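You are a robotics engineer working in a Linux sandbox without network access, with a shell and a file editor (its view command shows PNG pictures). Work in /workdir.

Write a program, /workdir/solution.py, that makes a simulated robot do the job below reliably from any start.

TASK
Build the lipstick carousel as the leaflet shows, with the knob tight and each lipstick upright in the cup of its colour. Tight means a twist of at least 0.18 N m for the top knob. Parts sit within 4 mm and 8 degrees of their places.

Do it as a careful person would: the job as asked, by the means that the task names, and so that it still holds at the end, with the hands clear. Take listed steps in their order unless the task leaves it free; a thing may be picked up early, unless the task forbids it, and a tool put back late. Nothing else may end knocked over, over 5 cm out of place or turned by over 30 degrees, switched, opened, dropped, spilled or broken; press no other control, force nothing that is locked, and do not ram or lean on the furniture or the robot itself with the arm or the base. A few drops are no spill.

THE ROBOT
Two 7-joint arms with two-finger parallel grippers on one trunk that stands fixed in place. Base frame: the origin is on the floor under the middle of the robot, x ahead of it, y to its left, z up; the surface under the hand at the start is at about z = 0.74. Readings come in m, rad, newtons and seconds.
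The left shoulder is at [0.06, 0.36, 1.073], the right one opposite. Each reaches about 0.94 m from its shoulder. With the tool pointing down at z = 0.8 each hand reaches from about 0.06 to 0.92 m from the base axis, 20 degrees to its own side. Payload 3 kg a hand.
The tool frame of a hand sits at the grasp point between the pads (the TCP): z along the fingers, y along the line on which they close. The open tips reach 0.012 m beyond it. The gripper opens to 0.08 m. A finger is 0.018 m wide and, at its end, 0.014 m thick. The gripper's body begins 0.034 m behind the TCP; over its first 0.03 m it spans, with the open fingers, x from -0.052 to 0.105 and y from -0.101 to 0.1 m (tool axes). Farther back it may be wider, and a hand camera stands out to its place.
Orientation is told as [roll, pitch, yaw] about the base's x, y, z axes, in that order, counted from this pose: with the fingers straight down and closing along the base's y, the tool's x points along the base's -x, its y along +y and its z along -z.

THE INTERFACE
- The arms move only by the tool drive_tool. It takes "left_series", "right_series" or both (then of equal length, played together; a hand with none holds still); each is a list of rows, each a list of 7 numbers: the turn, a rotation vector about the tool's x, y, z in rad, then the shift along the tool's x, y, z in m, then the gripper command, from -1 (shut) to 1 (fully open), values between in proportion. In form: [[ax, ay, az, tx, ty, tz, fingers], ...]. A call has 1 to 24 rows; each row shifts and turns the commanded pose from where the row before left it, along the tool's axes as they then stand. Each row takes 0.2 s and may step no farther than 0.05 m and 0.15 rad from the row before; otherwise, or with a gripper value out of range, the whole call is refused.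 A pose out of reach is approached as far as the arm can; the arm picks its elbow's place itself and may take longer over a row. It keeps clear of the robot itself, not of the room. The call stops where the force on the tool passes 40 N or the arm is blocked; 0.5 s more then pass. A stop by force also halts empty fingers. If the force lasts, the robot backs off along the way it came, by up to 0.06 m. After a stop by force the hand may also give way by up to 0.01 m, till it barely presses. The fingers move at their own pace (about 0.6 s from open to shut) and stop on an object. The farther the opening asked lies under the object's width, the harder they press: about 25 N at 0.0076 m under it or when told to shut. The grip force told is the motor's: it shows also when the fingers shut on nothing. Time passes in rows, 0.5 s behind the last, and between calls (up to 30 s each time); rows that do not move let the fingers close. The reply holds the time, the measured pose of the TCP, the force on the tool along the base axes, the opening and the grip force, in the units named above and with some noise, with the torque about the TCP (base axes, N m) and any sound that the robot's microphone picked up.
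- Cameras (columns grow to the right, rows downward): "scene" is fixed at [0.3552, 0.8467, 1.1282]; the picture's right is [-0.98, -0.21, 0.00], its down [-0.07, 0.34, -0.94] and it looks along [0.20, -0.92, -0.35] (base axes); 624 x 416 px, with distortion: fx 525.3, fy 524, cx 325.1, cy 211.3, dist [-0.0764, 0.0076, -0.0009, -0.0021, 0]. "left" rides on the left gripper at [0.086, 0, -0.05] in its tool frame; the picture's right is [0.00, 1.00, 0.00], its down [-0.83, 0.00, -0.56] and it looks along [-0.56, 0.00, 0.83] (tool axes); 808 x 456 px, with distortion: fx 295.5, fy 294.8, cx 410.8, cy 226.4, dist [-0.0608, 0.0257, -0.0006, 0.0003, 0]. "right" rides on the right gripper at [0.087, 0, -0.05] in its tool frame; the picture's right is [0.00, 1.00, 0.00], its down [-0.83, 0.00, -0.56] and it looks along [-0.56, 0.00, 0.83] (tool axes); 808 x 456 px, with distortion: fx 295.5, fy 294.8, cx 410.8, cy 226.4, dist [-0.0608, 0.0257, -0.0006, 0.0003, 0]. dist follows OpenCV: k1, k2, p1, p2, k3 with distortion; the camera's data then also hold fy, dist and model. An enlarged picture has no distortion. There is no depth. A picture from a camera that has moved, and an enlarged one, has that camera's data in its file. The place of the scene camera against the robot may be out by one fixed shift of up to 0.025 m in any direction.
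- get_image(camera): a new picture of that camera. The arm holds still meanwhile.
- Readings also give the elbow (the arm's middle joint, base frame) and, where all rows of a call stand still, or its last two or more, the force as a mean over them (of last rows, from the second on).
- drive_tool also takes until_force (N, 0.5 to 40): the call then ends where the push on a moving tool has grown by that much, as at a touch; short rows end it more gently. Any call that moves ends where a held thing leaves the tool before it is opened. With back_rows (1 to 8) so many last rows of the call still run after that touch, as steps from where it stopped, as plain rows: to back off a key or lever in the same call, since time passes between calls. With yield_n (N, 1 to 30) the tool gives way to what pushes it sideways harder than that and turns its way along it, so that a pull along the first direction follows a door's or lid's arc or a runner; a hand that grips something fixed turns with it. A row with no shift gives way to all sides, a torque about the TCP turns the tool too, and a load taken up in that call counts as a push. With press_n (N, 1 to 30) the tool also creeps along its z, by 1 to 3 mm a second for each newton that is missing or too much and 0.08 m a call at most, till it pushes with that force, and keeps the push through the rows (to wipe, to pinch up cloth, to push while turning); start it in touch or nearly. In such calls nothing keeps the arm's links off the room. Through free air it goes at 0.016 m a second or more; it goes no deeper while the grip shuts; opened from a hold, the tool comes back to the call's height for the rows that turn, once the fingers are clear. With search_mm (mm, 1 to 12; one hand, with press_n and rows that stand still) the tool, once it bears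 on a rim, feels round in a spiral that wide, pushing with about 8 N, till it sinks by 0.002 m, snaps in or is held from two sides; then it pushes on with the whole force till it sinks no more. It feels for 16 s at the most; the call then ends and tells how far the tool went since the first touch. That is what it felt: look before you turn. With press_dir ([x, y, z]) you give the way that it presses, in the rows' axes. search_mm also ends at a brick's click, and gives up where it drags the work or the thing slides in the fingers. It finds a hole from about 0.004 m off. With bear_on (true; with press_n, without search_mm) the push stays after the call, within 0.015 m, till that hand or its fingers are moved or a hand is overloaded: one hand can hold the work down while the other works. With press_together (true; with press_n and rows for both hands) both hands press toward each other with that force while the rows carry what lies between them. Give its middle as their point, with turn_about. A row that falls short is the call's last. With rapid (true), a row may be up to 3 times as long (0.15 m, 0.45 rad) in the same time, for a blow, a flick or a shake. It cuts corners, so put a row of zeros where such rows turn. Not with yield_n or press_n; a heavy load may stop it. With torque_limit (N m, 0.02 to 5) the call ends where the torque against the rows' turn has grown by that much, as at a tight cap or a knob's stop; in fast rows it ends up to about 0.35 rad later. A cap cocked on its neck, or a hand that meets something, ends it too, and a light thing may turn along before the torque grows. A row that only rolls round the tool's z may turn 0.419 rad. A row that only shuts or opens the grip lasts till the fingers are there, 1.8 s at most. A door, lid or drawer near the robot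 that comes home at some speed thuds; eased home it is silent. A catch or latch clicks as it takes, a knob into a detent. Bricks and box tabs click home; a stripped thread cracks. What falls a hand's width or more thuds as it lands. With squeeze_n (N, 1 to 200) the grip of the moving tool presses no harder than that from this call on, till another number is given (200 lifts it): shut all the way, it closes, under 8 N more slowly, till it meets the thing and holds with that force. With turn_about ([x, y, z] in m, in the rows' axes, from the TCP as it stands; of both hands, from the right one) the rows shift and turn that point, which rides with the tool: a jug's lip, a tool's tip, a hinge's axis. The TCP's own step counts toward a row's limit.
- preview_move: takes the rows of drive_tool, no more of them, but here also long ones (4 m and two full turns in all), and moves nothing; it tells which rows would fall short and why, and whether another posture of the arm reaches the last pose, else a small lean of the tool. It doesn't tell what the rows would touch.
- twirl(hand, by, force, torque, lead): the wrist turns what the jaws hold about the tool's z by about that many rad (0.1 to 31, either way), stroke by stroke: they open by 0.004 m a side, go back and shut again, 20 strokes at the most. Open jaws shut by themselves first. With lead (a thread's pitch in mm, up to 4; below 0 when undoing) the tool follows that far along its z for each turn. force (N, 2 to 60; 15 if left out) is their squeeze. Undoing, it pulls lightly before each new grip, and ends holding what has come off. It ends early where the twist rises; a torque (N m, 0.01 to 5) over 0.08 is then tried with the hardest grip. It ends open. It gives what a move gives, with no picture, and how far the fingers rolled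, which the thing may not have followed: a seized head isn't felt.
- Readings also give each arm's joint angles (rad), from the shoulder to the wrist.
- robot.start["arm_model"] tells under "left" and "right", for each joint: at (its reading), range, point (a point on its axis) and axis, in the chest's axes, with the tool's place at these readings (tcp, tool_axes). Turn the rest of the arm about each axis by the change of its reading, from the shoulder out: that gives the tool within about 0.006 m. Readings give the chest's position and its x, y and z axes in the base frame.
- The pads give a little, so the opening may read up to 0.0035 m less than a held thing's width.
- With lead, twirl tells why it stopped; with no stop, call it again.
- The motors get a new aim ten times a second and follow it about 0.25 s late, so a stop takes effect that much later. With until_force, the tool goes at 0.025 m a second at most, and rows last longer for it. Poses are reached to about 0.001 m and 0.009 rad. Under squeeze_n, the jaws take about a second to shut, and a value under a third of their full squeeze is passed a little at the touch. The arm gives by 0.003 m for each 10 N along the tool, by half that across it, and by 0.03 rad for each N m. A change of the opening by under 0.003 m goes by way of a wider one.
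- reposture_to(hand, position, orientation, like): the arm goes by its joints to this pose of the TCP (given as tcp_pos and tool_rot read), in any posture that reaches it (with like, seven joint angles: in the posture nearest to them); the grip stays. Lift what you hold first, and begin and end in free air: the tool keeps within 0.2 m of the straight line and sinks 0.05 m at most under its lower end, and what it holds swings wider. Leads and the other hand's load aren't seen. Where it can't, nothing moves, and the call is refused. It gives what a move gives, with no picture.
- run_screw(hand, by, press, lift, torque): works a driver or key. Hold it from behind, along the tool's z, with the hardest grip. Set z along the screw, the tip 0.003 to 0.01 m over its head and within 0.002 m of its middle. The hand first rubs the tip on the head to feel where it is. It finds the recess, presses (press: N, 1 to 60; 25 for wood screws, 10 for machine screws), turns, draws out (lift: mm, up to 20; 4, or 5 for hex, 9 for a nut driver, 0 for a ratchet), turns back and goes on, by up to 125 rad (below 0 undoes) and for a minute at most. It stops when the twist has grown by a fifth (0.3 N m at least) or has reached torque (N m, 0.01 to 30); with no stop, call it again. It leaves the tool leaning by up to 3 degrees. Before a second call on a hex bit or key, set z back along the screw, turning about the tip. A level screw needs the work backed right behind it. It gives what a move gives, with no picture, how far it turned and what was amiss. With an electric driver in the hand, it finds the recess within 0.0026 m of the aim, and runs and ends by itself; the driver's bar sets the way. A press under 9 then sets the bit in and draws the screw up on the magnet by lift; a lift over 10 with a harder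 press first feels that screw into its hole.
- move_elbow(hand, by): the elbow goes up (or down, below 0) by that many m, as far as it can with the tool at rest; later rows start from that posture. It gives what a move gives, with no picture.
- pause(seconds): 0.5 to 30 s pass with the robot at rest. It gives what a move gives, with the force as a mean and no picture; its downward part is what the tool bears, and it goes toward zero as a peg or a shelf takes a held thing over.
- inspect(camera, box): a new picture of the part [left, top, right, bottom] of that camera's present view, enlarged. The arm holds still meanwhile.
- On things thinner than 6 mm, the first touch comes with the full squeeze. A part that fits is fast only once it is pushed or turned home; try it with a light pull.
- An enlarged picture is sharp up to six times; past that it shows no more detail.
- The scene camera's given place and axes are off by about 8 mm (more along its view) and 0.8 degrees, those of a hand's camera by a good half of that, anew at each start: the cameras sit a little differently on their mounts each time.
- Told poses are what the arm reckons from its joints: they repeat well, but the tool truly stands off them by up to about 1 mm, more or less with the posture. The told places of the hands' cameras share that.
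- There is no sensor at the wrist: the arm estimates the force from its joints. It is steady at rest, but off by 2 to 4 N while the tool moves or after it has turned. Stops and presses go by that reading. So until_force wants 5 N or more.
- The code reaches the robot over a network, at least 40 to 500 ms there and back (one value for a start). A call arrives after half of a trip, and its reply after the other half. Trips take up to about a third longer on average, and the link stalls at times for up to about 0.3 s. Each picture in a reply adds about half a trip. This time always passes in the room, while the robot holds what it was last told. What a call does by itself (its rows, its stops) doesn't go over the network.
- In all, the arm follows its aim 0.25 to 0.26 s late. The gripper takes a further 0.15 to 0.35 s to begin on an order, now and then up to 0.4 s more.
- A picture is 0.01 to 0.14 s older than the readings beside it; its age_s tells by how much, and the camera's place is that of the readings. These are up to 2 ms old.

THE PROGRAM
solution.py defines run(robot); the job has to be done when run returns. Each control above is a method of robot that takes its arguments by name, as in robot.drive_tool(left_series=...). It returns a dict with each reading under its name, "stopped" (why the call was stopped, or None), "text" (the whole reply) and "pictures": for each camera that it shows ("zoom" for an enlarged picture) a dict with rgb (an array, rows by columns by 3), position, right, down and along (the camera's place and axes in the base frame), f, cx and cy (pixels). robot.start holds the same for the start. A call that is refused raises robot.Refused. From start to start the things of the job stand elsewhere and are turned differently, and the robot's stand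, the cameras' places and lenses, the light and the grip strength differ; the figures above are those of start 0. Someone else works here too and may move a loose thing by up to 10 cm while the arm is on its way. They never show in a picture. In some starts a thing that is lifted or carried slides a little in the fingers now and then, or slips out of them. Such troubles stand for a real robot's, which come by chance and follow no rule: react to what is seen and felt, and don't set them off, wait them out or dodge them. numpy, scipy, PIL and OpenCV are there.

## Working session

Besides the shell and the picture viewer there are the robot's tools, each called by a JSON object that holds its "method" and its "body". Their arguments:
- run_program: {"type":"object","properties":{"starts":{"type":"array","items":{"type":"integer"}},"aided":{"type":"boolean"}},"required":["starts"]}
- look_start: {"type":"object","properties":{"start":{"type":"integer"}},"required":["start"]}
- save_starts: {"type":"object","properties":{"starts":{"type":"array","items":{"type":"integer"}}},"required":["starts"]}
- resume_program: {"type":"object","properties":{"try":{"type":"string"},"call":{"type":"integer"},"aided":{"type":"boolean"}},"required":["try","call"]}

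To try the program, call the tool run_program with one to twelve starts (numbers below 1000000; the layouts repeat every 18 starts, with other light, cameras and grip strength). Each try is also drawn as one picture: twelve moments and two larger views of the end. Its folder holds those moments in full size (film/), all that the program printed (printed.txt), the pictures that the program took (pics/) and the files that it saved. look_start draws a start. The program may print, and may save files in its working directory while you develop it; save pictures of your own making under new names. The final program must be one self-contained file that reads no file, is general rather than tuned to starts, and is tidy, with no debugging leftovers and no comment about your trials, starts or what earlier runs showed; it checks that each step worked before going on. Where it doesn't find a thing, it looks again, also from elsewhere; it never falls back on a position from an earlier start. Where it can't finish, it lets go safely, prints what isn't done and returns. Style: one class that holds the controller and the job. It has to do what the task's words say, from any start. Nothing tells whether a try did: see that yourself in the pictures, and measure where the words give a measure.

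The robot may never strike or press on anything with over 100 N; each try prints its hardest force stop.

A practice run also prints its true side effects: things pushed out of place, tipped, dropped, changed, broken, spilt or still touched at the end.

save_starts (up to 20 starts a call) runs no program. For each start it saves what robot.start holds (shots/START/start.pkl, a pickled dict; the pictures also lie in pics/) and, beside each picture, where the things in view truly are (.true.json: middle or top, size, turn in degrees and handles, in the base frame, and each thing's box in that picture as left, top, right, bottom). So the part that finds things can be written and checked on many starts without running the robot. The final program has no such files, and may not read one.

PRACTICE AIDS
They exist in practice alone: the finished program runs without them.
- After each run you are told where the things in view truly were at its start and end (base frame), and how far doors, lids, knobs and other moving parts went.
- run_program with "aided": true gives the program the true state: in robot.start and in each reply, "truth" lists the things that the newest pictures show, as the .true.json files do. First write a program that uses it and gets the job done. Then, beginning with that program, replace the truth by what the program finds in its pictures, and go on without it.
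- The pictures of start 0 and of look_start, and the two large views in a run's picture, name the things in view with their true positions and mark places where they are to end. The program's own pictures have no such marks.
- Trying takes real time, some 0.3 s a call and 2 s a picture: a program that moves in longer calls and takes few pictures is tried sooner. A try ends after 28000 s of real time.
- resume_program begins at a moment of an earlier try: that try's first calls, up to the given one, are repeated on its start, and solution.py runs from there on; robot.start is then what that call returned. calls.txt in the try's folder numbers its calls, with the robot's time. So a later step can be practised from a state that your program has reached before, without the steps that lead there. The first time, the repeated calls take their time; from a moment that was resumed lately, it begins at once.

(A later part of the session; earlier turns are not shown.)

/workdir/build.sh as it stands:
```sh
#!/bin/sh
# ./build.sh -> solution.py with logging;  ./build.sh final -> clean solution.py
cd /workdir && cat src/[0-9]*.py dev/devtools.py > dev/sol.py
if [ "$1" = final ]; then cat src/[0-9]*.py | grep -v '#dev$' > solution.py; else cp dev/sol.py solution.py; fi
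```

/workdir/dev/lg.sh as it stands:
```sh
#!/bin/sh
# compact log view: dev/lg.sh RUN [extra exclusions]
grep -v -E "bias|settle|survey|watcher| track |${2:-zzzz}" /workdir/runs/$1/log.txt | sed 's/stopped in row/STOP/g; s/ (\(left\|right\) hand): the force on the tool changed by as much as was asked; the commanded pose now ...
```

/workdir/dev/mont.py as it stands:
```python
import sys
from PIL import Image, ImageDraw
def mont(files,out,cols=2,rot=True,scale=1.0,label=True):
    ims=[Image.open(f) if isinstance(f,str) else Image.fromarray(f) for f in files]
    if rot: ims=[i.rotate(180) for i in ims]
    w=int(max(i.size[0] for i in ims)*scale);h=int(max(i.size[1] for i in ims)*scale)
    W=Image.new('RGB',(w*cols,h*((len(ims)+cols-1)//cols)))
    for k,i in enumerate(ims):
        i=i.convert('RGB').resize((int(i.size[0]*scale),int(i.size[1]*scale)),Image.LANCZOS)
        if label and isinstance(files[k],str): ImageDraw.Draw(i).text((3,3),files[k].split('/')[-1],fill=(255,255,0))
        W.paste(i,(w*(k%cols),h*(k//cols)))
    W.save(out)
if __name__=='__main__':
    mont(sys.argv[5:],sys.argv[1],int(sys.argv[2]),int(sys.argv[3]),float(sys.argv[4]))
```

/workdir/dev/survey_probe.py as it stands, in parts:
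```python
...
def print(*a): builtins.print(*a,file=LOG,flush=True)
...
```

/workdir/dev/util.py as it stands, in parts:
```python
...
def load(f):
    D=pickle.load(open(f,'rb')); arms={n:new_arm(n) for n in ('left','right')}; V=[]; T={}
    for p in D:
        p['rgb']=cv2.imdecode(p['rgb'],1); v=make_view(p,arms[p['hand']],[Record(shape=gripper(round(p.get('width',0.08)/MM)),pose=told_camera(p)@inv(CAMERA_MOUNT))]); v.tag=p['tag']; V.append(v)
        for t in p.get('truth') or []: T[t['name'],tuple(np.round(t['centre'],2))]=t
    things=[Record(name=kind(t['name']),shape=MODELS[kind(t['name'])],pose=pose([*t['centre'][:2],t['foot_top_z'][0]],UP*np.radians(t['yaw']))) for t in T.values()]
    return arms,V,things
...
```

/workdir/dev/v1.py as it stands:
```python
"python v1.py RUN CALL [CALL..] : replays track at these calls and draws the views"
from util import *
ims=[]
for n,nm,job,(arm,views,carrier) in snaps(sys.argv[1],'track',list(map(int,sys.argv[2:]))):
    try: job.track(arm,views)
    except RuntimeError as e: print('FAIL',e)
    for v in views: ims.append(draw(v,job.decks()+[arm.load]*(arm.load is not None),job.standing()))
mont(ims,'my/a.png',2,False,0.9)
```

```bash
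cd /workdir && sh dev/lg.sh 024_start63 corner | awk '($1>=26 && $1<=62) || ($1>=218 && $1<=270)' | cut -c1-170; echo; sh dev/lg.sh 024_start69 corner | awk '($1>=74 && $1<=160)' | cut -c1-170
```

```text
26 arms (([ 1.1 -1.4 -15.5] [ 1.2 -0. 0.6] [-0.3 -1.5 -0.3]) ([ 2.9 1.3 -0.4] [0.2 1.8 4.5] [ 0.4 1.3 -1.4]))
26 == bearing 42.5 right 7.8 0.0536 (0.7053 -2.644) [ 6. 0. -140.] 
30 pick bearing [0.7919 -0.0295 0.7398] 0.79/0.74/0.70 err [0.9 1.5 0.3] tilt 0
32 pick bearing [0.7920 -0.0292 0.7405] 0.80/0.73/0.70 -0.02/0.39/0.68 err [1. 1.8 1. ] tilt 0
32 SETBACK the bearing is not where it was ((0.0801 [0.5689 0.3586 1.0282]) (0.0541 [0.7923 -0.0296 0.7691])) 87.8
40 carousel moved [-0. 0.1 -0.2]
40 seat [ 0.1 0.2 -5. ] [0. 0.1 0. ]
40 seat bearing [0.5697 -0.0209 0.7516] 0.29/0.92/0.40 0.25/0.91/0.39 0.25/0.91/0.40 err [-120.3 -81.9 12.1] tilt 0
46 found bearing [0.8043 -0.0912 0.7406] 0.52/0.68/0.71 0.61/0.86/0.44 0.82/0.90/0.71 err [0.3 0.8 1.1] tilt 0
46 == bearing 116.3 right 8.7 0.0536 (0.712 -1.486) [ 0. 0. 150.] 
48 pick bearing [0.8035 -0.0909 0.7394] 0.87/0.57/0.69 err [-0.5 1.1 -0.1] tilt 0
50 pick bearing [0.8036 -0.0908 0.7396] 0.87/0.56/0.69 0.73/0.43/0.68 err [-0.4 1.2 0.1] tilt 0
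52 lower [ 0. 0.1 -0.1] None (0.2 -1.4 0.9)
53 held [-0. 0.1 13.4] 0.0394 32 (0.2 -1.2 0.8)
58 in hand [ 0.3 0.1 -0.1] [-1.7 -3.8 0. ]
58 load bearing [0.5701 -0.0193 0.9215] 0.67/0.69/0.52 0.72/0.42/0.46 err [0.1 1.7 0. ] tilt 0
58 error [ 1.4 -0. -0.1] [ 0.1 -1.5 -1.9]
60 lower [-0.2 -0.4 0. ] None (0.6 0.3 -0.1)
61 T 158.5 heard: thud
218 seat [0. 0.4 0.8] [ 0.7 0.3 -3.4]
218 seat small turntable [0.5699 -0.0195 0.8430] -45.2 0.73/0.89/0.78 0.82/0.91/0.66 err [ 0.9 1.5 -0. ] tilt 0 yaw -0.2
218 == washer 456.4 left 10.5 0.0436 (0.7023 -2.7) [ 55. 0. 140.] 
222 pick washer [0.9185 0.2356 0.7404] 0.78/0.92/0.79
224 pick washer [0.9183 0.2355 0.7406] 0.79/0.91/0.79 0.72/0.79/0.62
226 lower [ 0.2 0.2 -0.4] None (-0.4 -1.5 0.9)
227 held [-14.6 0.3 9.5] 0 24.9 (-0.3 -1 2.2)
228 SETBACK the washer does not sit in the fingers ((0.01 [0.9186 0.2362 0.7580]) (0.0801 [0.5699 -0.3993 1.0302])) 480.7
235 carousel moved [ 0.4 -0.5 0.3]
235 seat [ 0.2 -0.6 2. ] [-0.1 -0.1 -0. ]
235 seat washer [0.5703 -0.0195 0.8885] 0.20/0.10/0.70 0.16/0.11/0.66 0.21/0.09/0.65
242 found washer [0.9157 0.2354 0.7395] 0.75/0.76/0.83 0.75/0.83/0.82 0.76/0.74/0.82
242 == washer 512.1 left 10.3 0.0436 (0.6955 2.614) [ 45. 0. 165.] 
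246 pick washer [0.9145 0.2350 0.7400] 0.76/0.87/0.81
248 pick washer [0.9145 0.2350 0.7398] 0.76/0.81/0.81 0.61/0.72/0.79
250 lower [ 0.3 -0.6 -0.6] None (-0.6 -0.7 -0.6)
251 held [-11.8 -0.5 11.1] 0.0275 31.9 (-0.7 -0.6 -1.1)
256 in hand [1.5 0.7 1.2] [-1.2 4.5 -0. ]
256 load washer [0.5704 -0.0179 0.9229] 0.83/0.79/0.64 0.76/0.61/0.22
256 error [-2.9 -0.6 -1.9] [-0.9 -9. -0.4]
258 lower [0.1 0.3 0.9] None (0.3 0 0.1)
262 seat [-0. -0.1 0.1] [-0.4 -0.4 -0. ]
262 seat washer [0.5709 -0.0217 0.8864] 0.90/0.76/0.62 0.78/0.66/0.61
262 == knob 551.9 left 1.3 0.04 (0.6934 -0.8903) [ 6. 0. -10.] 
264 pick knob [0.8221 0.1457 0.7400] 0.75/0.90/0.54
266 pick knob [0.8220 0.1458 0.7402] 0.75/0.90/0.54 0.68/0.79/0.70
268 lower [ 0. -0.5 -0.9] None (1.5 -1.5 0.6)
269 held [ 1.4 0.5 13.9] 0.0247 31.2 (1.2 -1.9 0.3)

74 lower [-0.3 0.3 0.2] None (-1.6 0.1 -0.9)
75 held [-20.5 0.3 35.8] 0.0036 30.3 (-1.7 -0.1 -0.8)
77 T 165.6 left hand out of reach, approached as far as the arm can: row 5 (row 5: the arm would meet the other arm; short by 0.015 m and 0.0 rad)
81 in hand [-6. 0.1 1. ] [-1.4 2.5 -1.2]
81 load divider [0.3764 0.5208 1.0191] -179.8 0.75/0.50/0.18 0.00/0.50/0.00 err [ 5.3 -1. -0.9] tilt 1 yaw 0.2
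81 error [ 110.6 -566.4 193.3] [ -6.8 7.1 807.2]
86 in hand [-1.2 0.2 -0.8] [0.6 8.3 5. ]
86 load divider [0.2596 -0.0651 0.8289] 133.2 0.75/0.50/0.17 0.44/0.85/0.53 err [ 4.7 -6.3 -0.1] tilt 0 yaw 0.2
86 error [-0.1 -0.5 -1.6] [ 5.7 -11.2 -16.6]
90 T 197.6 STOP 11 force
90 lower [ 0.5 0.2 18.2] STOP 11 force (-0.2 0 2.5)
93 in hand [0.4 0.2 0. ] [ 0.5 -0.8 2.6]
93 load divider [0.2595 -0.0658 0.8305] 134.0 0.75/0.50/0.18 0.45/0.76/0.53 err [ 4.5 -5.8 -0.5] tilt 1 yaw -0.0
93 error [-0.2 0.2 -0.1] [ 0.2 -1.5 -0.6]
95 T 204.9 STOP 12 force
95 lower [ 0.5 -0.6 18.3] STOP 12 force (0.2 0.6 1.3)
98 in hand [-1.9 0.2 0. ] [-2.3 -4.4 0.2]
98 load divider [0.2601 -0.0667 0.8303] 134.0 0.76/0.50/0.18 0.39/0.83/0.54 err [ 6. -6.7 0.3] tilt 1 yaw -0.0
98 error [ 0.7 0.3 -0.3] [ 2.5 2.8 -1.5]
100 T 212 STOP 12 force
100 lower [ 0.2 -0.2 18.3] STOP 12 force (0.3 0.3 2)
103 in hand [ 2. 0.3 -0.3] [ 1.2 -0.1 -4.8]
103 load divider [0.2586 -0.0641 0.8302] 134.6 0.69/0.50/0.18 0.45/0.66/0.53 err [ 4.7 -5.2 0.2] tilt 0 yaw -0.4
103 error [-1.8 -0.3 -0.5] [-1.6 -6. 8.2]
108 T 223.3 STOP 11 force
108 lower [-0.4 0.4 18.3] STOP 11 force (0.6 -0.2 1.1)
111 in hand [0.1 0.1 0. ] [1.3 4.6 3.2]
111 load divider [0.2598 -0.0657 0.8303] 133.8 0.76/0.50/0.17 0.45/0.69/0.52 err [ 3.9 -5.8 0.3] tilt 0 yaw -0.2
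111 error [ 0.5 -0.5 -0.2] [-2. -8.7 -4.3]
113 T 230.5 STOP 12 force
113 lower [-0. -0.1 18.5] STOP 12 force (0.7 1.1 1.1)
116 in hand [-0.4 0.3 -0.1] [ 0.3 -0.3 -2. ]
116 load divider [0.2596 -0.0666 0.8300] 134.3 0.75/0.50/0.18 0.43/0.85/0.53 err [ 4.6 -5.6 0. ] tilt 1 yaw 0.3
116 error [ 0.3 0.6 -0.7] [-0.2 0.6 3.9]
118 T 237.8 STOP 13 force
118 lower [ 0.9 -0.1 18.5] STOP 13 force (0.6 -0.6 2.4)
119 SETBACK the divider does not go into its place ((0.0036 [0.2406 -0.0470 0.8661]) (0.08 [0.3997 -0.4795 1.0302])) 239.8
121 T 246.9 left hand out of reach, approached as far as the arm can: row 14 (row 14: the arm would meet the other arm; short by 0.011 m and 0.017 rad)
123 lower [ 0.3 -0.1 3.1] None (-0.6 2.8 5.1)
128 elbow (-0.226 -0.3291 1.228) (0.134 -1.204 0.995 2.813 0.911 1.393 0.586)
129 elbow (-0.0458 -0.4671 1.363) (0.925 -0.723 0.253 2.894 0.194 0.965 1.178)
131 elbow (0.0629 -0.629 1.258) (1.414 -1.178 -0.578 3.035 -0.555 1.258 0.627)
132 TEXT move_elbow 272 right hand out of reach, approached as far as the arm can: row 1
132 elbow (0.0629 -0.629 1.258) (1.414 -1.176 -0.578 3.033 -0.555 1.258 0.628)
134 carousel moved [ 0.1 -0. -0.3]
134 seat [-0.2 -0.1 -0.3] [-1.1 -4.3 -8. ]
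134 seat divider [0.2596 -0.0665 0.7698] 134.3 -0.12/0.08/0.56 -0.03/0.08/0.49 -0.24/0.09/0.43 err [-83.3 307.4 24.8] tilt 0 yaw 44.3
134 elbow (0.099 -0.646 1.225) (1.478 -1.234 -0.911 2.883 -0.859 1.398 -0.36)
135 TEXT move_elbow 278.3 right hand out of reach, approached as far as the arm can: row 1
135 elbow (-0.047 -0.5111 1.342) (0.826 -0.845 -0.29 2.948 -0.253 1.031 -0.869)
137 elbow (-0.0099 -0.6609 1.178) (1.126 -1.391 -0.93 3.032 -0.929 1.459 2.004)
138 TEXT move_elbow 284.4 right hand out of reach, approached as far as the arm can: row 1
138 elbow (-0.0099 -0.6609 1.178) (1.126 -1.391 -0.929 3.032 -0.929 1.459 2.004)
140 elbow (-0.1129 -0.6293 1.142) (0.784 -1.499 -0.976 3.032 -0.974 1.555 0.759)
141 TEXT move_elbow 288.8 right hand out of reach, approached as far as the arm can: row 1
141 elbow (-0.1121 -0.6289 1.142) (0.785 -1.499 -0.977 3.03 -0.974 1.555 0.759)
143 found divider [0.3428 -0.3751 0.7444] 89.8 0.72/0.89/0.82 0.68/0.88/0.68 0.51/0.92/0.81 err [-0.2 -1.1 -0.6] tilt 0 yaw -0.2
143 == divider 292.1 left 3.5 0.012 (0.6863 -0.4051) [ 0. 0. -90.2] 
143 elbow (-0.194 -0.5549 1.135) (0.436 -1.515 -0.998 3.018 -0.993 1.578 -0.508)
144 TEXT move_elbow 294.6 right hand out of reach, approached as far as the arm can: row 1
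144 elbow (-0.2 -0.533 1.167) (0.37 -1.422 -0.946 3.028 -0.934 1.487 -0.562)
145 elbow (-0.129 0.511 1.293) (0.424 -0.993 -0.813 2.683 -0.679 1.328 0.082)
146 TEXT move_elbow 299.4 left hand out of reach, approached as far as the arm can: row 1
146 elbow (-0.078 0.3371 1.368) (-0.288 -0.691 -0.206 2.73 -0.147 1.091 -0.386)
150 pick divider [0.3427 -0.3751 0.7444] 89.9 0.90/0.50/1.00 err [-0.3 -1.1 -0.6] tilt 0 yaw -0.1
152 pick divider [0.3428 -0.3750 0.7444] 89.9 0.90/0.50/1.00 0.71/0.50/0.90 err [-0.2 -1. -0.6] tilt 0 yaw -0.1
154 lower [0.8 0.5 0.2] None (0 -0.3 -0.2)
155 held [-20.6 -1. 35.7] 0.0036 31.2 (0.1 -0.2 0)
157 elbow (-0.1291 -0.532 1.276) (0.492 -1.054 -0.85 2.677 -0.73 1.388 0.141)
158 TEXT move_elbow 326.1 right hand out of reach, approached as far as the arm can: row 1
158 elbow (-0.0922 -0.364 1.362) (-0.15 -0.719 -0.328 2.726 -0.241 1.121 -0.298)
```

```bash
cd /workdir && sed -n 183,192p runs/024_start56/calls.txt | cut -c1-200; ls runs/024_start56/pics | sed -n 1,12p; sh dev/lg.sh 024_start56 corner | awk '($1>=209 && $1<=240)' | cut -c1-170;  sh dev/lg.sh 024_start59 corner | awk '($1>=229 && $1<=256)' | cut -c1-170
```

```text
183 417.4 s inspect
184 425.8 s drive_tool
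185 426.2 s inspect
186 428.6 s drive_tool
187 428.9 s inspect
188 430.8 s drive_tool
189 432.8 s drive_tool
190 435.0 s drive_tool
191 439.6 s drive_tool
192 439.9 s get_image
000_left.json
000_left.png
000_right.json
000_right.png
000_scene.json
000_scene.png
004_left.json
004_left.png
006_left.json
006_left.png
009_left.json
009_left.png
209 T 476.1 STOP 5 force
209 lower [0.3 0.2 7.3] STOP 5 force (0 -0.5 -0.1)
209 SETBACK the fingers do not get down beside the bearing ((0.0536 [0.5590 0.2531 0.7610]) (0.0794 [0.4685 -0.2693 1.0317])) 476.1
216 carousel moved [0. 0.2 0.1]
216 seat [-0.2 -0.3 5.3] [ 0. -0.1 0. ]
216 seat bearing [0.4679 0.1094 0.8390] 0.12/0.08/0.65 -0.02/0.11/0.65 0.11/0.15/0.65 err [ 0.9 -1.6 81.5] tilt 0
222 found bearing [0.5586 0.2524 0.7407] 0.59/0.87/0.71 0.66/0.86/0.71 0.74/0.87/0.71 err [ 1.6 -1.6 1.2] tilt 0
222 == bearing 503.2 left 6.4 0.0536 (0.4151 0.5461) [ 20. 0. -75.] 
224 pick bearing [0.5586 0.2530 0.7408] 0.67/0.79/0.68 err [ 1.6 -1. 1.3] tilt 0
226 pick bearing [0.5587 0.2527 0.7402] 0.66/0.77/0.68 0.40/0.68/0.67 err [ 1.7 -1.3 0.7] tilt 0
228 lower [ 0.5 -0.4 0.6] None (-0.7 -1.2 0.5)
229 held [ 5.8 -0.6 14.9] 0.039 44.1 (-1.1 -0.3 0.2)
233 in hand [-0.3 0.2 -0.5] [-3.7 2.3 -0. ]
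233 load bearing [0.4683 0.1101 0.9230] 0.64/0.49/0.54 0.74/0.66/0.50 err [ 1.3 -0.9 0.5] tilt 0
233 error [-0. -0.1 0.9] [ 1.5 -2.8 -1.8]
235 lower [-0.3 0.2 1. ] None (0.3 0.2 0)
239 seat [-0.1 0.3 0.8] [-0.1 -0.6 -0. ]
239 seat bearing [0.4680 0.1098 0.8349] 0.69/0.55/0.63 0.70/0.51/0.67 err [ 1. -1.2 77.4] tilt 0
239 == small turntable 540.4 right 0.5 0.038 (0.3978 -0.2325) [ 0. 0. 89.3] 
240 elbow (0.0532 -0.5001 1.368) (1.045 -0.564 -0.887 2.578 -0.229 0.899 -1.201)
229 T 519.6 STOP 10 force
229 lower [-0.9 -0.2 6.6] STOP 10 force (0.5 -1.7 -0.4)
229 SETBACK the fingers do not get down beside the knob ((0.0403 [0.7562 0.2140 0.7607]) (0.08 [0.6621 -0.3440 1.0291])) 519.6
236 carousel moved [ 0.3 -0.5 -0.7]
236 seat [-1.1 1.7 -5.4] [-0.2 -0.1 0. ]
236 seat knob [0.6620 0.0368 0.8959] 0.41/0.17/0.60 0.18/0.35/0.61 -0.03/0.28/0.60
242 found knob [0.7576 0.2136 0.7390] 0.71/0.87/0.56 0.65/0.90/0.57 0.59/0.92/0.57
242 == knob 548.7 left 3.8 0.04 (0.6768 -0.734) [ 12. 0. -15.] 
244 pick knob [0.7579 0.2144 0.7394] 0.78/0.81/0.47
246 pick knob [0.7578 0.2142 0.7396] 0.78/0.82/0.47 0.75/0.82/0.59
248 T 564.2 STOP 11 force
248 lower [0.2 0.3 3.8] STOP 11 force (-0.3 -2 2.8)
249 held [-3.9 -0.3 19.2] 0.0259 21.1 (-0.6 -1.9 2.5)
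253 in hand [ 0.8 0.5 -0.9] [ 5.3 -6.7 -0. ]
253 load knob [0.6607 0.0353 0.9220] 0.49/0.72/0.48 0.69/0.80/0.51
253 error [-0.6 0. -0.5] [-4.3 7.6 0.4]
255 T 577.4 STOP 4 force
255 lower [-0.2 0.2 1.2] STOP 4 force (-1.3 1.4 1.1)
```

```bash
cd /workdir && sed -n 74,87p runs/024_start69/calls.txt | cut -c1-200; awk '($1>=66 && $1<=86)' runs/024_start69/log.txt | cut -c1-220; sed -n 1,125p src/35_plan.py
```

```text
74 160.9 s drive_tool
75 162.1 s drive_tool
76 163.9 s drive_tool
77 165.6 s drive_tool
78 171.0 s drive_tool
79 174.7 s drive_tool
80 174.8 s inspect
81 174.9 s inspect
82 180.6 s drive_tool
83 186.0 s drive_tool
84 189.8 s drive_tool
85 189.9 s inspect
86 190.1 s inspect
87 192.0 s drive_tool
66 bias right [ 0.   0.1 -0.1] [ 0. -0. -0.]
66   track base [0.2922 -0.0996 0.7396]   0.75/0.47/0.35 0.77/0.72/0.17 err [ 0.2 -1.6 -0.4] tilt 0
66   watcher [ 0.6  0.1 -0. ]
66   seat [ 0.2 -0.2  1.2] [  0.8   1.9 -16.2]
66   seat large turntable [0.2925 -0.0996 0.7666] 44.1  0.86/0.97/0.71 0.79/0.88/0.76 err [-0.5 -1.6  0.6] tilt 0 yaw 0.1
66 == divider 143.7 left 3.5 0.018 (0.692 -0.4031) [  0.    0.  -90.5] 
66   elbow (-0.0989 0.152 1.268) (2.545 0.902 -1.567 2.241 1.012 1.169 -0.539)
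67     TEXT move_elbow 146.5 left hand out of reach, approached as far as the arm can: row 1
67   elbow (0.078 0.2531 1.381) (2.112 0.124 -1.012 2.32 0.14 0.766 0.042)
70 bias left [ 0.  -0.1 -0.3] [-1.3 -0.2 -0.3]
70   pick divider [0.3434 -0.3814 0.7456] 90.0  0.91/0.50/1.00 err [ 0.4 -1.4  0.6] tilt 0 yaw 0.0
71   settle [-0.4 -0.6 -0.4] [-1.9 -5.9  0.6]
72 bias left [-0.4  0.1  0.1] [ 2.2  1.9 -0.9]
72   pick divider [0.3432 -0.3813 0.7457] 89.9  0.91/0.50/0.97 0.80/0.50/0.88 err [ 0.3 -1.3  0.7] tilt 0 yaw -0.1
73   settle [0.  0.4 0.4] [ 5.8  2.3 -1. ]
74   lower [-0.3  0.3  0.2] None (-1.6 0.1 -0.9)
75   held [-20.5   0.3  35.8] 0.0036 30.3 (-1.7 -0.1 -0.8)
77     TEXT drive_tool 165.6 left hand out of reach, approached as far as the arm can: row 5 (row 5: the arm would meet the other arm; short by 0.015 m and 0.0 rad)
80 bias left [ 0.4  0.3 -0. ] [ 0.  -1.5 -0.3]
81 bias right [-0.3  0.3  0.4] [-1.1  0.5  0.2]
81   track base [0.2918 -0.0997 0.7403]   0.00/0.50/0.00 0.77/0.71/0.28 err [-0.2 -1.7  0.3] tilt 0
81   track large turntable [0.2920 -0.0996 0.7663] 43.9  0.00/0.50/0.00 0.82/0.87/0.76 err [-1.  -1.6  0.3] tilt 0 yaw -0.1
81   watcher [ 0.4  0.1 -0.7]
81   in hand [-6.   0.1  1. ] [-1.4  2.5 -1.2]
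81   load divider [0.3764 0.5208 1.0191] -179.8  0.75/0.50/0.18 0.00/0.50/0.00 err [ 5.3 -1.  -0.9] tilt 1 yaw 0.2
81   error [ 110.6 -566.4  193.3] [ -6.8   7.1 807.2]
85 bias left [-0.  -0.2 -0.1] [-0.7  0.1  1. ]
86 bias right [ 0.1 -0.  -0. ] [-0.   0.1 -0.2]
86   track base [0.2923 -0.0995 0.7409]   0.00/0.50/0.00 0.72/0.78/0.27 err [ 0.3 -1.5  0.9] tilt 0
86   track large turntable [0.2925 -0.0994 0.7668] 44.2  0.85/0.91/0.47 0.82/0.90/0.76 err [-0.5 -1.4  0.8] tilt 0 yaw 0.2
86   watcher [ 1.   0.4 -0.2]
86   in hand [-1.2  0.2 -0.8] [0.6 8.3 5. ]
86   load divider [0.2596 -0.0651 0.8289] 133.2  0.75/0.50/0.17 0.44/0.85/0.53 err [ 4.7 -6.3 -0.1] tilt 0 yaw 0.2
86   error [-0.1 -0.5 -1.6] [  5.7 -11.2 -16.6]
# ---------------------------------------------------------------------------- planning

CHART = np.array([(0.0, 1.25), (-0.85, 0.85)])
FOLDED, STRETCHED = 0.19, 0.715  # how near and how far the wrist gets from the shoulder
TWIST = 2.78  # of the last joint, either way from the middle of its range

# Where a part is gripped: how far off its middle, the fingertips' height on it, its width (mm).
GRIPS = {"bearing": (0, 1.5, 39.6), "large turntable": (0, 29, 30), "divider": (20, 23.5, 4),
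         "lying divider": (0, 18, 62), "sleeve": (0, 6, 23.6), "small turntable": (0, 26.5, 24),
         "washer": (0, 1.5, 29.6), "knob": (0, 2, 26),
         **{shade + " lipstick": (0, 55, 18.5) for shade in SHADES}}


def grip_on(thing):
    sizes = GRIPS.get("lying " * bool(is_lying(thing)) + thing.name, GRIPS[thing.name])
    return Record(**dict(zip(("offset", "tips", "width"), np.multiply(sizes, MM))))


def cells(points):
    limits = np.round(np.ptp(CHART, axis=1) / MM)
    return tuple(((points[:, :2] - CHART[:, 0]) / MM + 0.5).clip(0, limits).astype(int).T)


def relief(things, wide=False):
    """Map of the heights of the table and the things, which are a little or much widened."""
    heights = np.full(np.add(cells(CHART.T[1:]), 1).ravel(), TABLE - MM, np.float32)
    for thing in things:
        points = carried(thing.pose, thing.shape.cloud)
        np.maximum.at(heights, cells(points), points[:, 2])
    brush = np.ones((41, 41)) if wide else cv2.getStructuringElement(cv2.MORPH_ELLIPSE, (5, 5))
    return cv2.dilate(heights, np.uint8(brush))


def wrist_frame(arm, position, axis):
    """The frame with this origin and z axis whose x axis points back along the forearm."""
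    across = np.cross(axis, arm.shoulder - position)
    axes = np.c_[np.cross(across, axis), across, axis]
    return np.vstack([np.c_[axes / norm(axes, axis=0), position], (0, 0, 0, 1)])


def posture(arm, tool):
    """How far an arm is stretched and its last joint twisted for a pose of the tool."""
    frame = wrist_frame(arm, tool[:3, 3], tool[:3, 2])
    return (norm(carried(frame, (0.088, 0, -0.208)) - arm.shoulder),
            wrapped(yaw_of(inv(frame) @ tool) - arm.side * TURN / 8))


def between(arm, start, goal, share):
    """A pose on the way from start to goal, turned the way round that the wrist allows."""
    blend = (1 - share) * start + share * goal
    twist = (1 - share) * posture(arm, start)[1] + share * posture(arm, goal)[1]
    return wrist_frame(arm, blend[:3, 3], blend[:3, 2]) @ spin(twist + arm.side * TURN / 8)


def intrusion(heights, arm, tool, opening, margin=0, load=()):
    """How deep a hand, its wrist and its load reach into a relief; below 0 where they are clear."""
    points = np.vstack([
        carried(tool, np.vstack([gripper(round(opening / MM), margin).cloud, *load])),
        carried(wrist_frame(arm, tool[:3, 3], tool[:3, 2]), wrist(arm.side, margin))])
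    return (heights[cells(points)] - points[:, 2]).max()


def strain(arm, tool):
    """Cost of a pose for an arm, infinite where it is out of reach."""
    stretch, twist = posture(arm, tool)
    if not FOLDED + 0.03 < stretch < STRETCHED or abs(twist) > TWIST or tool[2, 2] > -0.55:
        return np.inf
    return (80 * max(stretch - 0.69, 0.245 - stretch, 0)
            + 0.1 * abs(twist) + 3 * max(abs(twist) - 2.4, 0))


def crowding(heights, arm, tool, opening):
    """Cost of a pose by how near the hand comes to things, infinite where it meets one."""
    for margin, cost in ((12, 0), (6, 0.4), (3, 1.2), (0, 3)):
        if intrusion(heights, arm, tool, opening, margin) <= 0:
            return cost
    return np.inf


def clutter_cost(clutter, tool, opening):
    """Cost of fingertips that come down near the table where the pictures show a rim or a peg."""
    tips = carried(tool, [(x, side * (opening / 2 + y), 0.012) for side in (-1, 1)
                          for x in spaced(-0.014, 0.014, GRID) for y in spaced(0.002, 0.02, GRID)])
    edges = sample(clutter, (tips[:, :2] - WORK_AREA[:, 0]) / GRID)
    return 14 * np.mean(edges ** 2) * (tips[:, 2].min() < TABLE + 0.014)


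def repeat_cost(thing, tool):
    """Cost of a pose that is like those in which the hand has failed with a thing."""
    cosines = [(tool * failed).sum(0) for failed in thing.failures
               if norm((tool - failed)[:2, 3]) < 0.03]
    return sum(max(x, 0) ** 8 + 2 * y ** 8 for x, y, *_ in cosines)


def holds(thing, grip):
    """Yields the poses that the tool may have on a thing, each with a cost."""
    yaws, fall = np.radians(range(0, 360, 180 if grip.offset else 5)), 0
    if is_lying(thing):
        yaws, fall = [np.arctan2(-thing.pose[2, 1], -thing.pose[2, 0])], TURN / 4
    tilts = np.radians([0, 6, -6, 12, -12, 20, -20, 28, 35, 40, 45, 50, 55])
    for x, yaw, tilt in product({grip.offset, -grip.offset}, yaws, tilts):
        for short in {0, 0.01 * np.sin(tilt) * (tilt - fall > 0.4 and thing.shape.height > 0.02)}:
            hold = pose((x, 0, 0), yaw * UP) @ pose((short, 0, 0), (0, tilt - fall, 0)) @ DOWN
            yield 5 * abs(tilt) + 100 * short, raised(hold, grip.tips - lowest_tip(hold))


def lowest_tip(tool):
    return carried(tool, [(-0.009, 0, 0.012), (0.009, 0, 0.012)])[:, 2].min()


def is_squat(thing):
    return thing.shape.height < 0.03


def approaches(thing, grip):
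    """Costs and openings with which the fingers may come down, and how the tool stands off:
    a squat part in a tight corner can be swept in by one finger as they shut.
    """
    sweeps = [(3 + abs(share), 0.08, pose((0, share * (0.037 - grip.width / 2), 0)))
              for share in (-1, -0.5, 0.5, 1) if is_squat(thing)]
    return [(0, grip.width + 0.014, np.eye(4)), (0.5, grip.width + 0.008, np.eye(4)), *sweeps]


def release_opening(grip):
    return grip.width + 0.007
```

```bash
cd /workdir && grep -H "TEXT drive_tool.*out of reach" runs/02[0-4]*/log.txt | sed 's/runs\///; s/\/log.txt//; s/out of reach, approached as far as the arm can//; s/  */ /g' | cut -c1-230 | head -60; python - <<'E'
import pickle,glob
for f in sorted(glob.glob('/workdir/shots/*/start.pkl'))[:20]:
    s=pickle.load(open(f,'rb')); print(f.split('/')[-2],[round(x,2) for x in s['pictures']['scene']['position']],end='; ')
E
```

```text
023_start44:229 TEXT drive_tool 285.4 right hand : row 12 (row 12: the arm is stretched; short by 0.004 m and 0.052 rad)
023_start46:148 TEXT drive_tool 227.6 right hand : row 11 (row 11: the arm is stretched; short by 0.009 m and 0.122 rad)
023_start5:136 TEXT drive_tool 215.9 right hand : row 5 (row 5: the arm is stretched; short by 0.007 m and 0.087 rad)
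024_start69:77 TEXT drive_tool 165.6 left hand : row 5 (row 5: the arm would meet the other arm; short by 0.015 m and 0.0 rad)
024_start69:121 TEXT drive_tool 246.9 left hand : row 14 (row 14: the arm would meet the other arm; short by 0.011 m and 0.017 rad)
0 [np.float64(0.36), np.float64(0.85), np.float64(1.13)]; 1 [np.float64(0.23), np.float64(0.81), np.float64(1.22)]; 10 [np.float64(-0.01), np.float64(-0.79), np.float64(1.27)]; 1005 [np.float64(0.12), np.float64(-0.95), np.float64(1.06)]; 11 [np.float64(0.0), np.float64(-0.61), np.float64(1.29)]; 12 [np.float64(0.12), np.float64(-0.69), np.float64(1.21)]; 13 [np.float64(0.22), np.float64(0.86), np.float64(1.3)]; 14 [np.float64(0.23), np.float64(0.76), np.float64(1.18)]; 15 [np.float64(0.01), np.float64(-0.91), np.float64(1.08)]; 16 [np.float64(0.1), np.float64(-0.93), np.float64(1.14)]; 17 [np.float64(-0.1), np.float64(-0.98), np.float64(1.4)]; 18 [np.float64(0.38), np.float64(0.84), np.float64(1.17)]; 19 [np.float64(0.08), np.float64(0.7), np.float64(1.27)]; 2 [np.float64(0.04), np.float64(1.16), np.float64(1.35)]; 23 [np.float64(0.33), np.float64(0.9), np.float64(1.14)]; 3 [np.float64(0.17), np.float64(0.87), np.float64(1.23)]; 4 [np.float64(-0.04), np.float64(1.19), np.float64(1.16)]; 41 [np.float64(-0.09), np.float64(1.02), np.float64(1.34)]; 5 [np.float64(0.25), np.float64(0.81), np.float64(1.29)]; 50023 [np.float64(0.15), np.float64(-0.68), np.float64(1.27)]; 
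```

```bash
cd /workdir && ls runs/024_start69 runs/024_start69/film
```

```text
runs/024_start69:
calls.txt
film
film.png
log.txt
pics
printed.txt
snaps.pkl
solution.py

runs/024_start69/film:
00_0s.png
01_35s.png
02_89s.png
03_139s.png
04_198s.png
05_278s.png
06_350s.png
07_487s.png
08_669s.png
09_868s.png
10_964s.png
11_1122s.png
```

View /workdir/runs/024_start69/film.png

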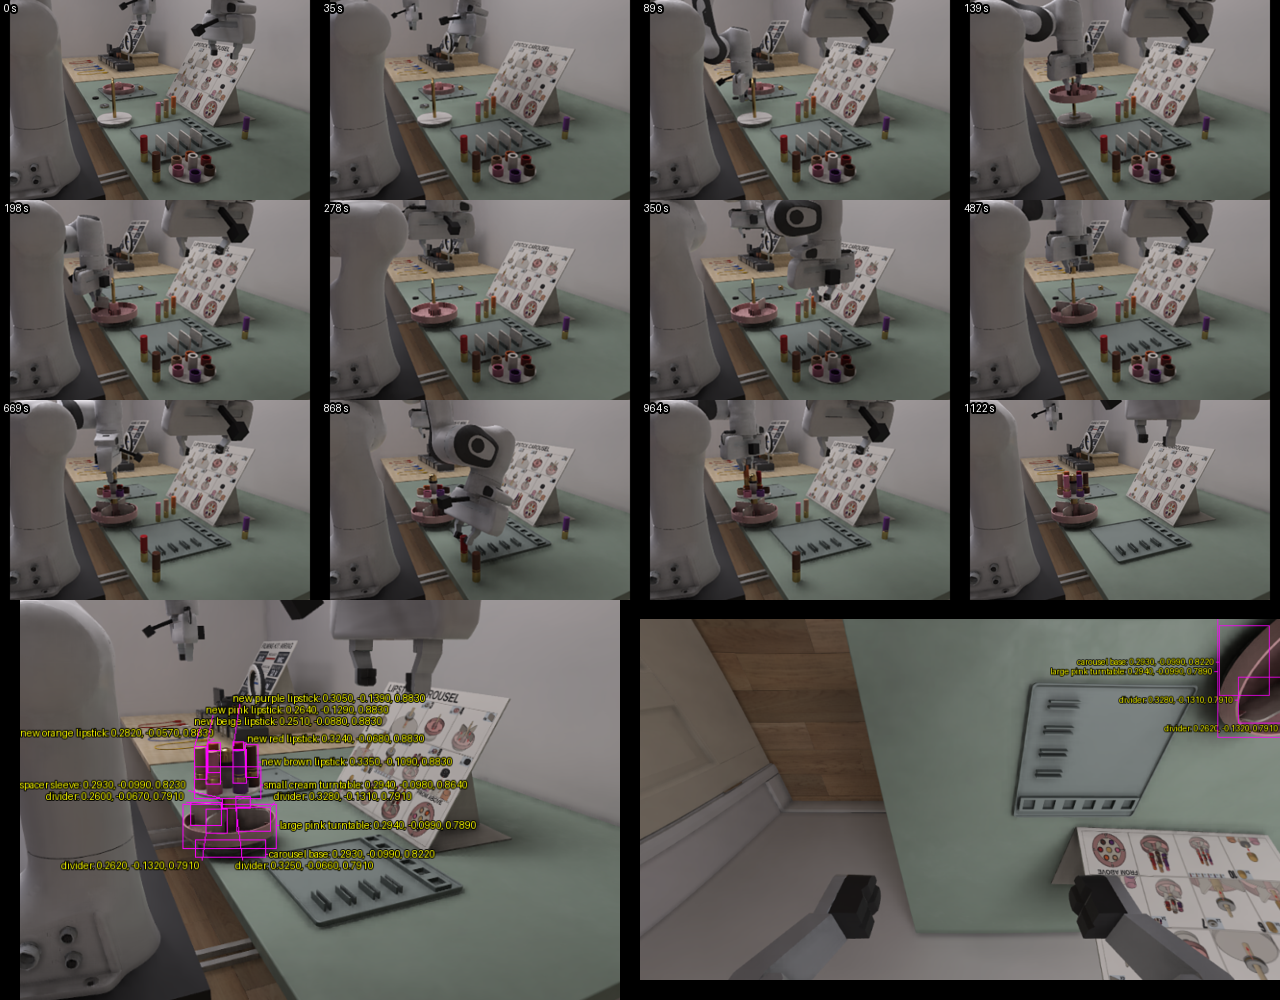

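```bash
cd /workdir && ./build.sh && cd dev && python v1.py 024_start69 81 86 2>&1 | cut -c1-200
```

```text
81   track base [0.2918 -0.0997 0.7403]   0.00/0.50/0.00 0.77/0.71/0.28 err [-0.239 -1.688  0.317] tilt 0
81   track large turntable [0.2920 -0.0996 0.7663] 43.9  0.00/0.50/0.00 0.82/0.87/0.76 err [-1.023 -1.592  0.256] tilt 0 yaw -0.1
81   watcher [ 0.419  0.131 -0.712]
81   in hand [-5.964  0.102  1.007] [-1.396  2.522 -1.164]
81   load divider [0.3764 0.5208 1.0191] -179.8  0.75/0.50/0.18 0.00/0.50/0.00 err [ 5.302 -1.016 -0.901] tilt 1 yaw 0.2
86   track base [0.2923 -0.0995 0.7409]   0.00/0.50/0.00 0.72/0.78/0.27 err [ 0.27  -1.452  0.89 ] tilt 0
86   track large turntable [0.2925 -0.0994 0.7668] 44.2  0.85/0.91/0.47 0.82/0.90/0.76 err [-0.497 -1.368  0.782] tilt 0 yaw 0.2
86   watcher [ 1.021  0.43  -0.224]
86   in hand [-1.185  0.167 -0.837] [0.595 8.277 4.96 ]
86   load divider [0.2596 -0.0651 0.8289] 133.2  0.75/0.50/0.17 0.44/0.85/0.53 err [ 4.71  -6.349 -0.141] tilt 0 yaw 0.2
```

View /workdir/my/a.png

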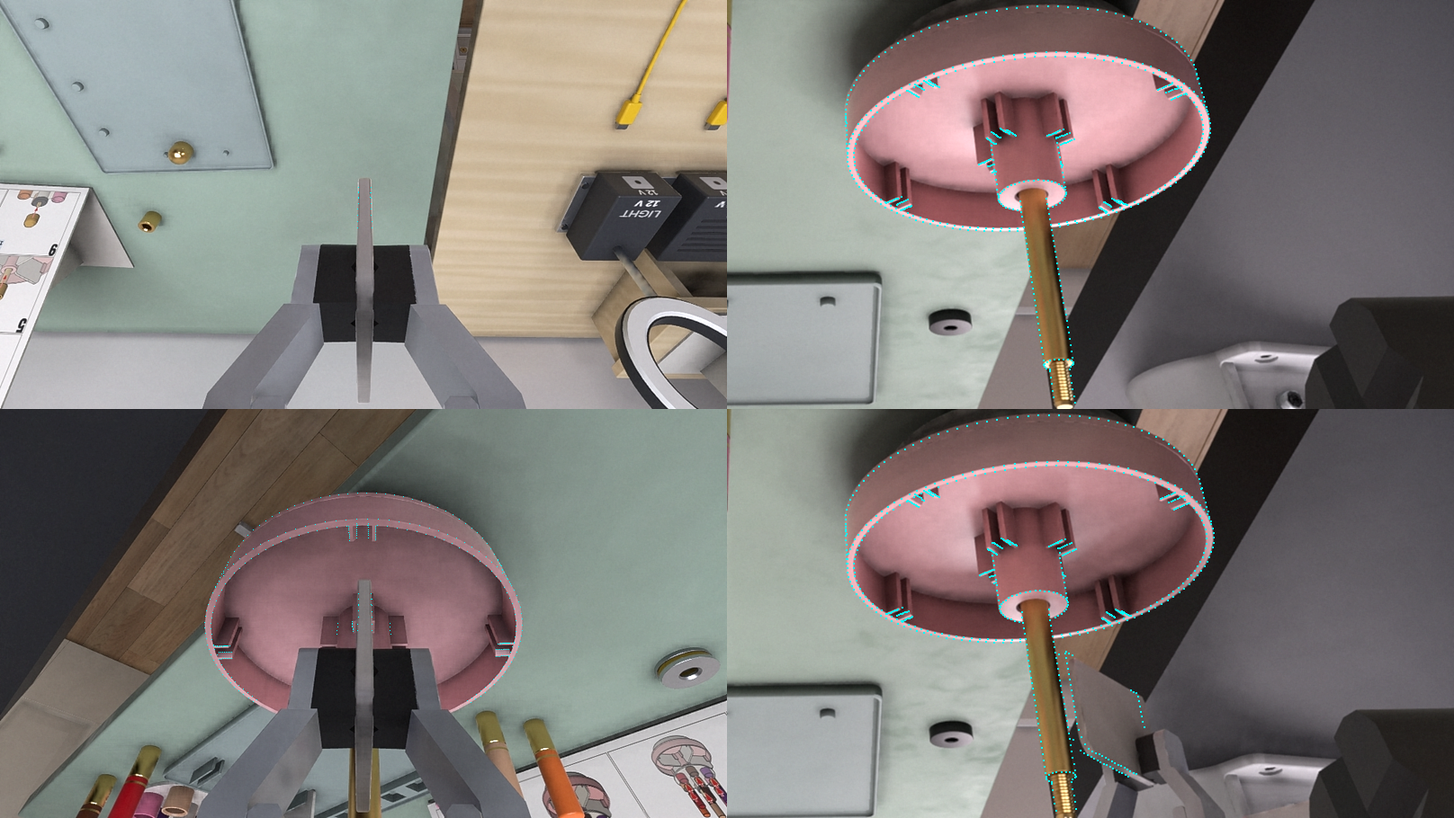

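```bash
cd /workdir/dev && cat > pv.py <<'E'
"python pv.py RUN:CALL ... : montage of the pictures of these calls"
from util import *
ims=[]
for a in sys.argv[1:]:
    run,c=a.split(':'); f=sorted(glob.glob(f'runs/{run}/pics/*.png'))
    f=[p for p in f if int(p.split('/')[-1].split('_')[0])==int(c)]; print(f)
    ims.append(np.clip(cv2.imread(f[0])[...,::-1]*1.3,0,255).astype(np.uint8))
mont(ims,'my/a.png',2,False,0.9)
E
ls ../runs/024_start56/pics | grep -E "^(18|19|20|21)" | grep png | tr '\n' ' '; ls ../runs/024_start59/pics | grep -E "^(22|23|24|25)" | grep png | tr '\n' ' '
```

```text
181_zoom.png 187_zoom.png 188_zoom.png 195_zoom.png 196_zoom.png 200_zoom.png 202_zoom.png 208_zoom.png 209_zoom.png 215_zoom.png 216_zoom.png 218_zoom.png 221_zoom.png 222_zoom.png 225_zoom.png 227_zoom.png 234_zoom.png 235_zoom.png 240_zoom.png 241_zoom.png 244_zoom.png 247_zoom.png 253_zoom.png 254_zoom.png 259_zoom.png 
```

```bash
cd /workdir/dev && cat > pv.py <<'E'
"python pv.py RUN:CALL ... : montage of the pictures of these calls"
from util import *
ims=[]
for a in sys.argv[1:]:
    run,c=a.split(':')
    pics=[p for p in sorted(glob.glob(f'runs/{run}/pics/*.png'),key=lambda p:int(p.split('/')[-1].split('_')[0])) if '/000_' not in p]
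    calls=[int(l.split()[0]) for l in open(f'runs/{run}/calls.txt') if l.split()[-1] in('inspect','get_image')]
    f=pics[calls.index(int(c))]; print(f)
    ims.append(np.clip(cv2.imread(f)[...,::-1]*1.3,0,255).astype(np.uint8))
mont(ims,'my/a.png',2,False,0.9)
E
python pv.py 024_start56:187 024_start56:207 024_start59:227 024_start59:246
```

```text
runs/024_start56/pics/220_zoom.png
runs/024_start56/pics/242_zoom.png
runs/024_start59/pics/265_zoom.png
runs/024_start59/pics/285_zoom.png
```

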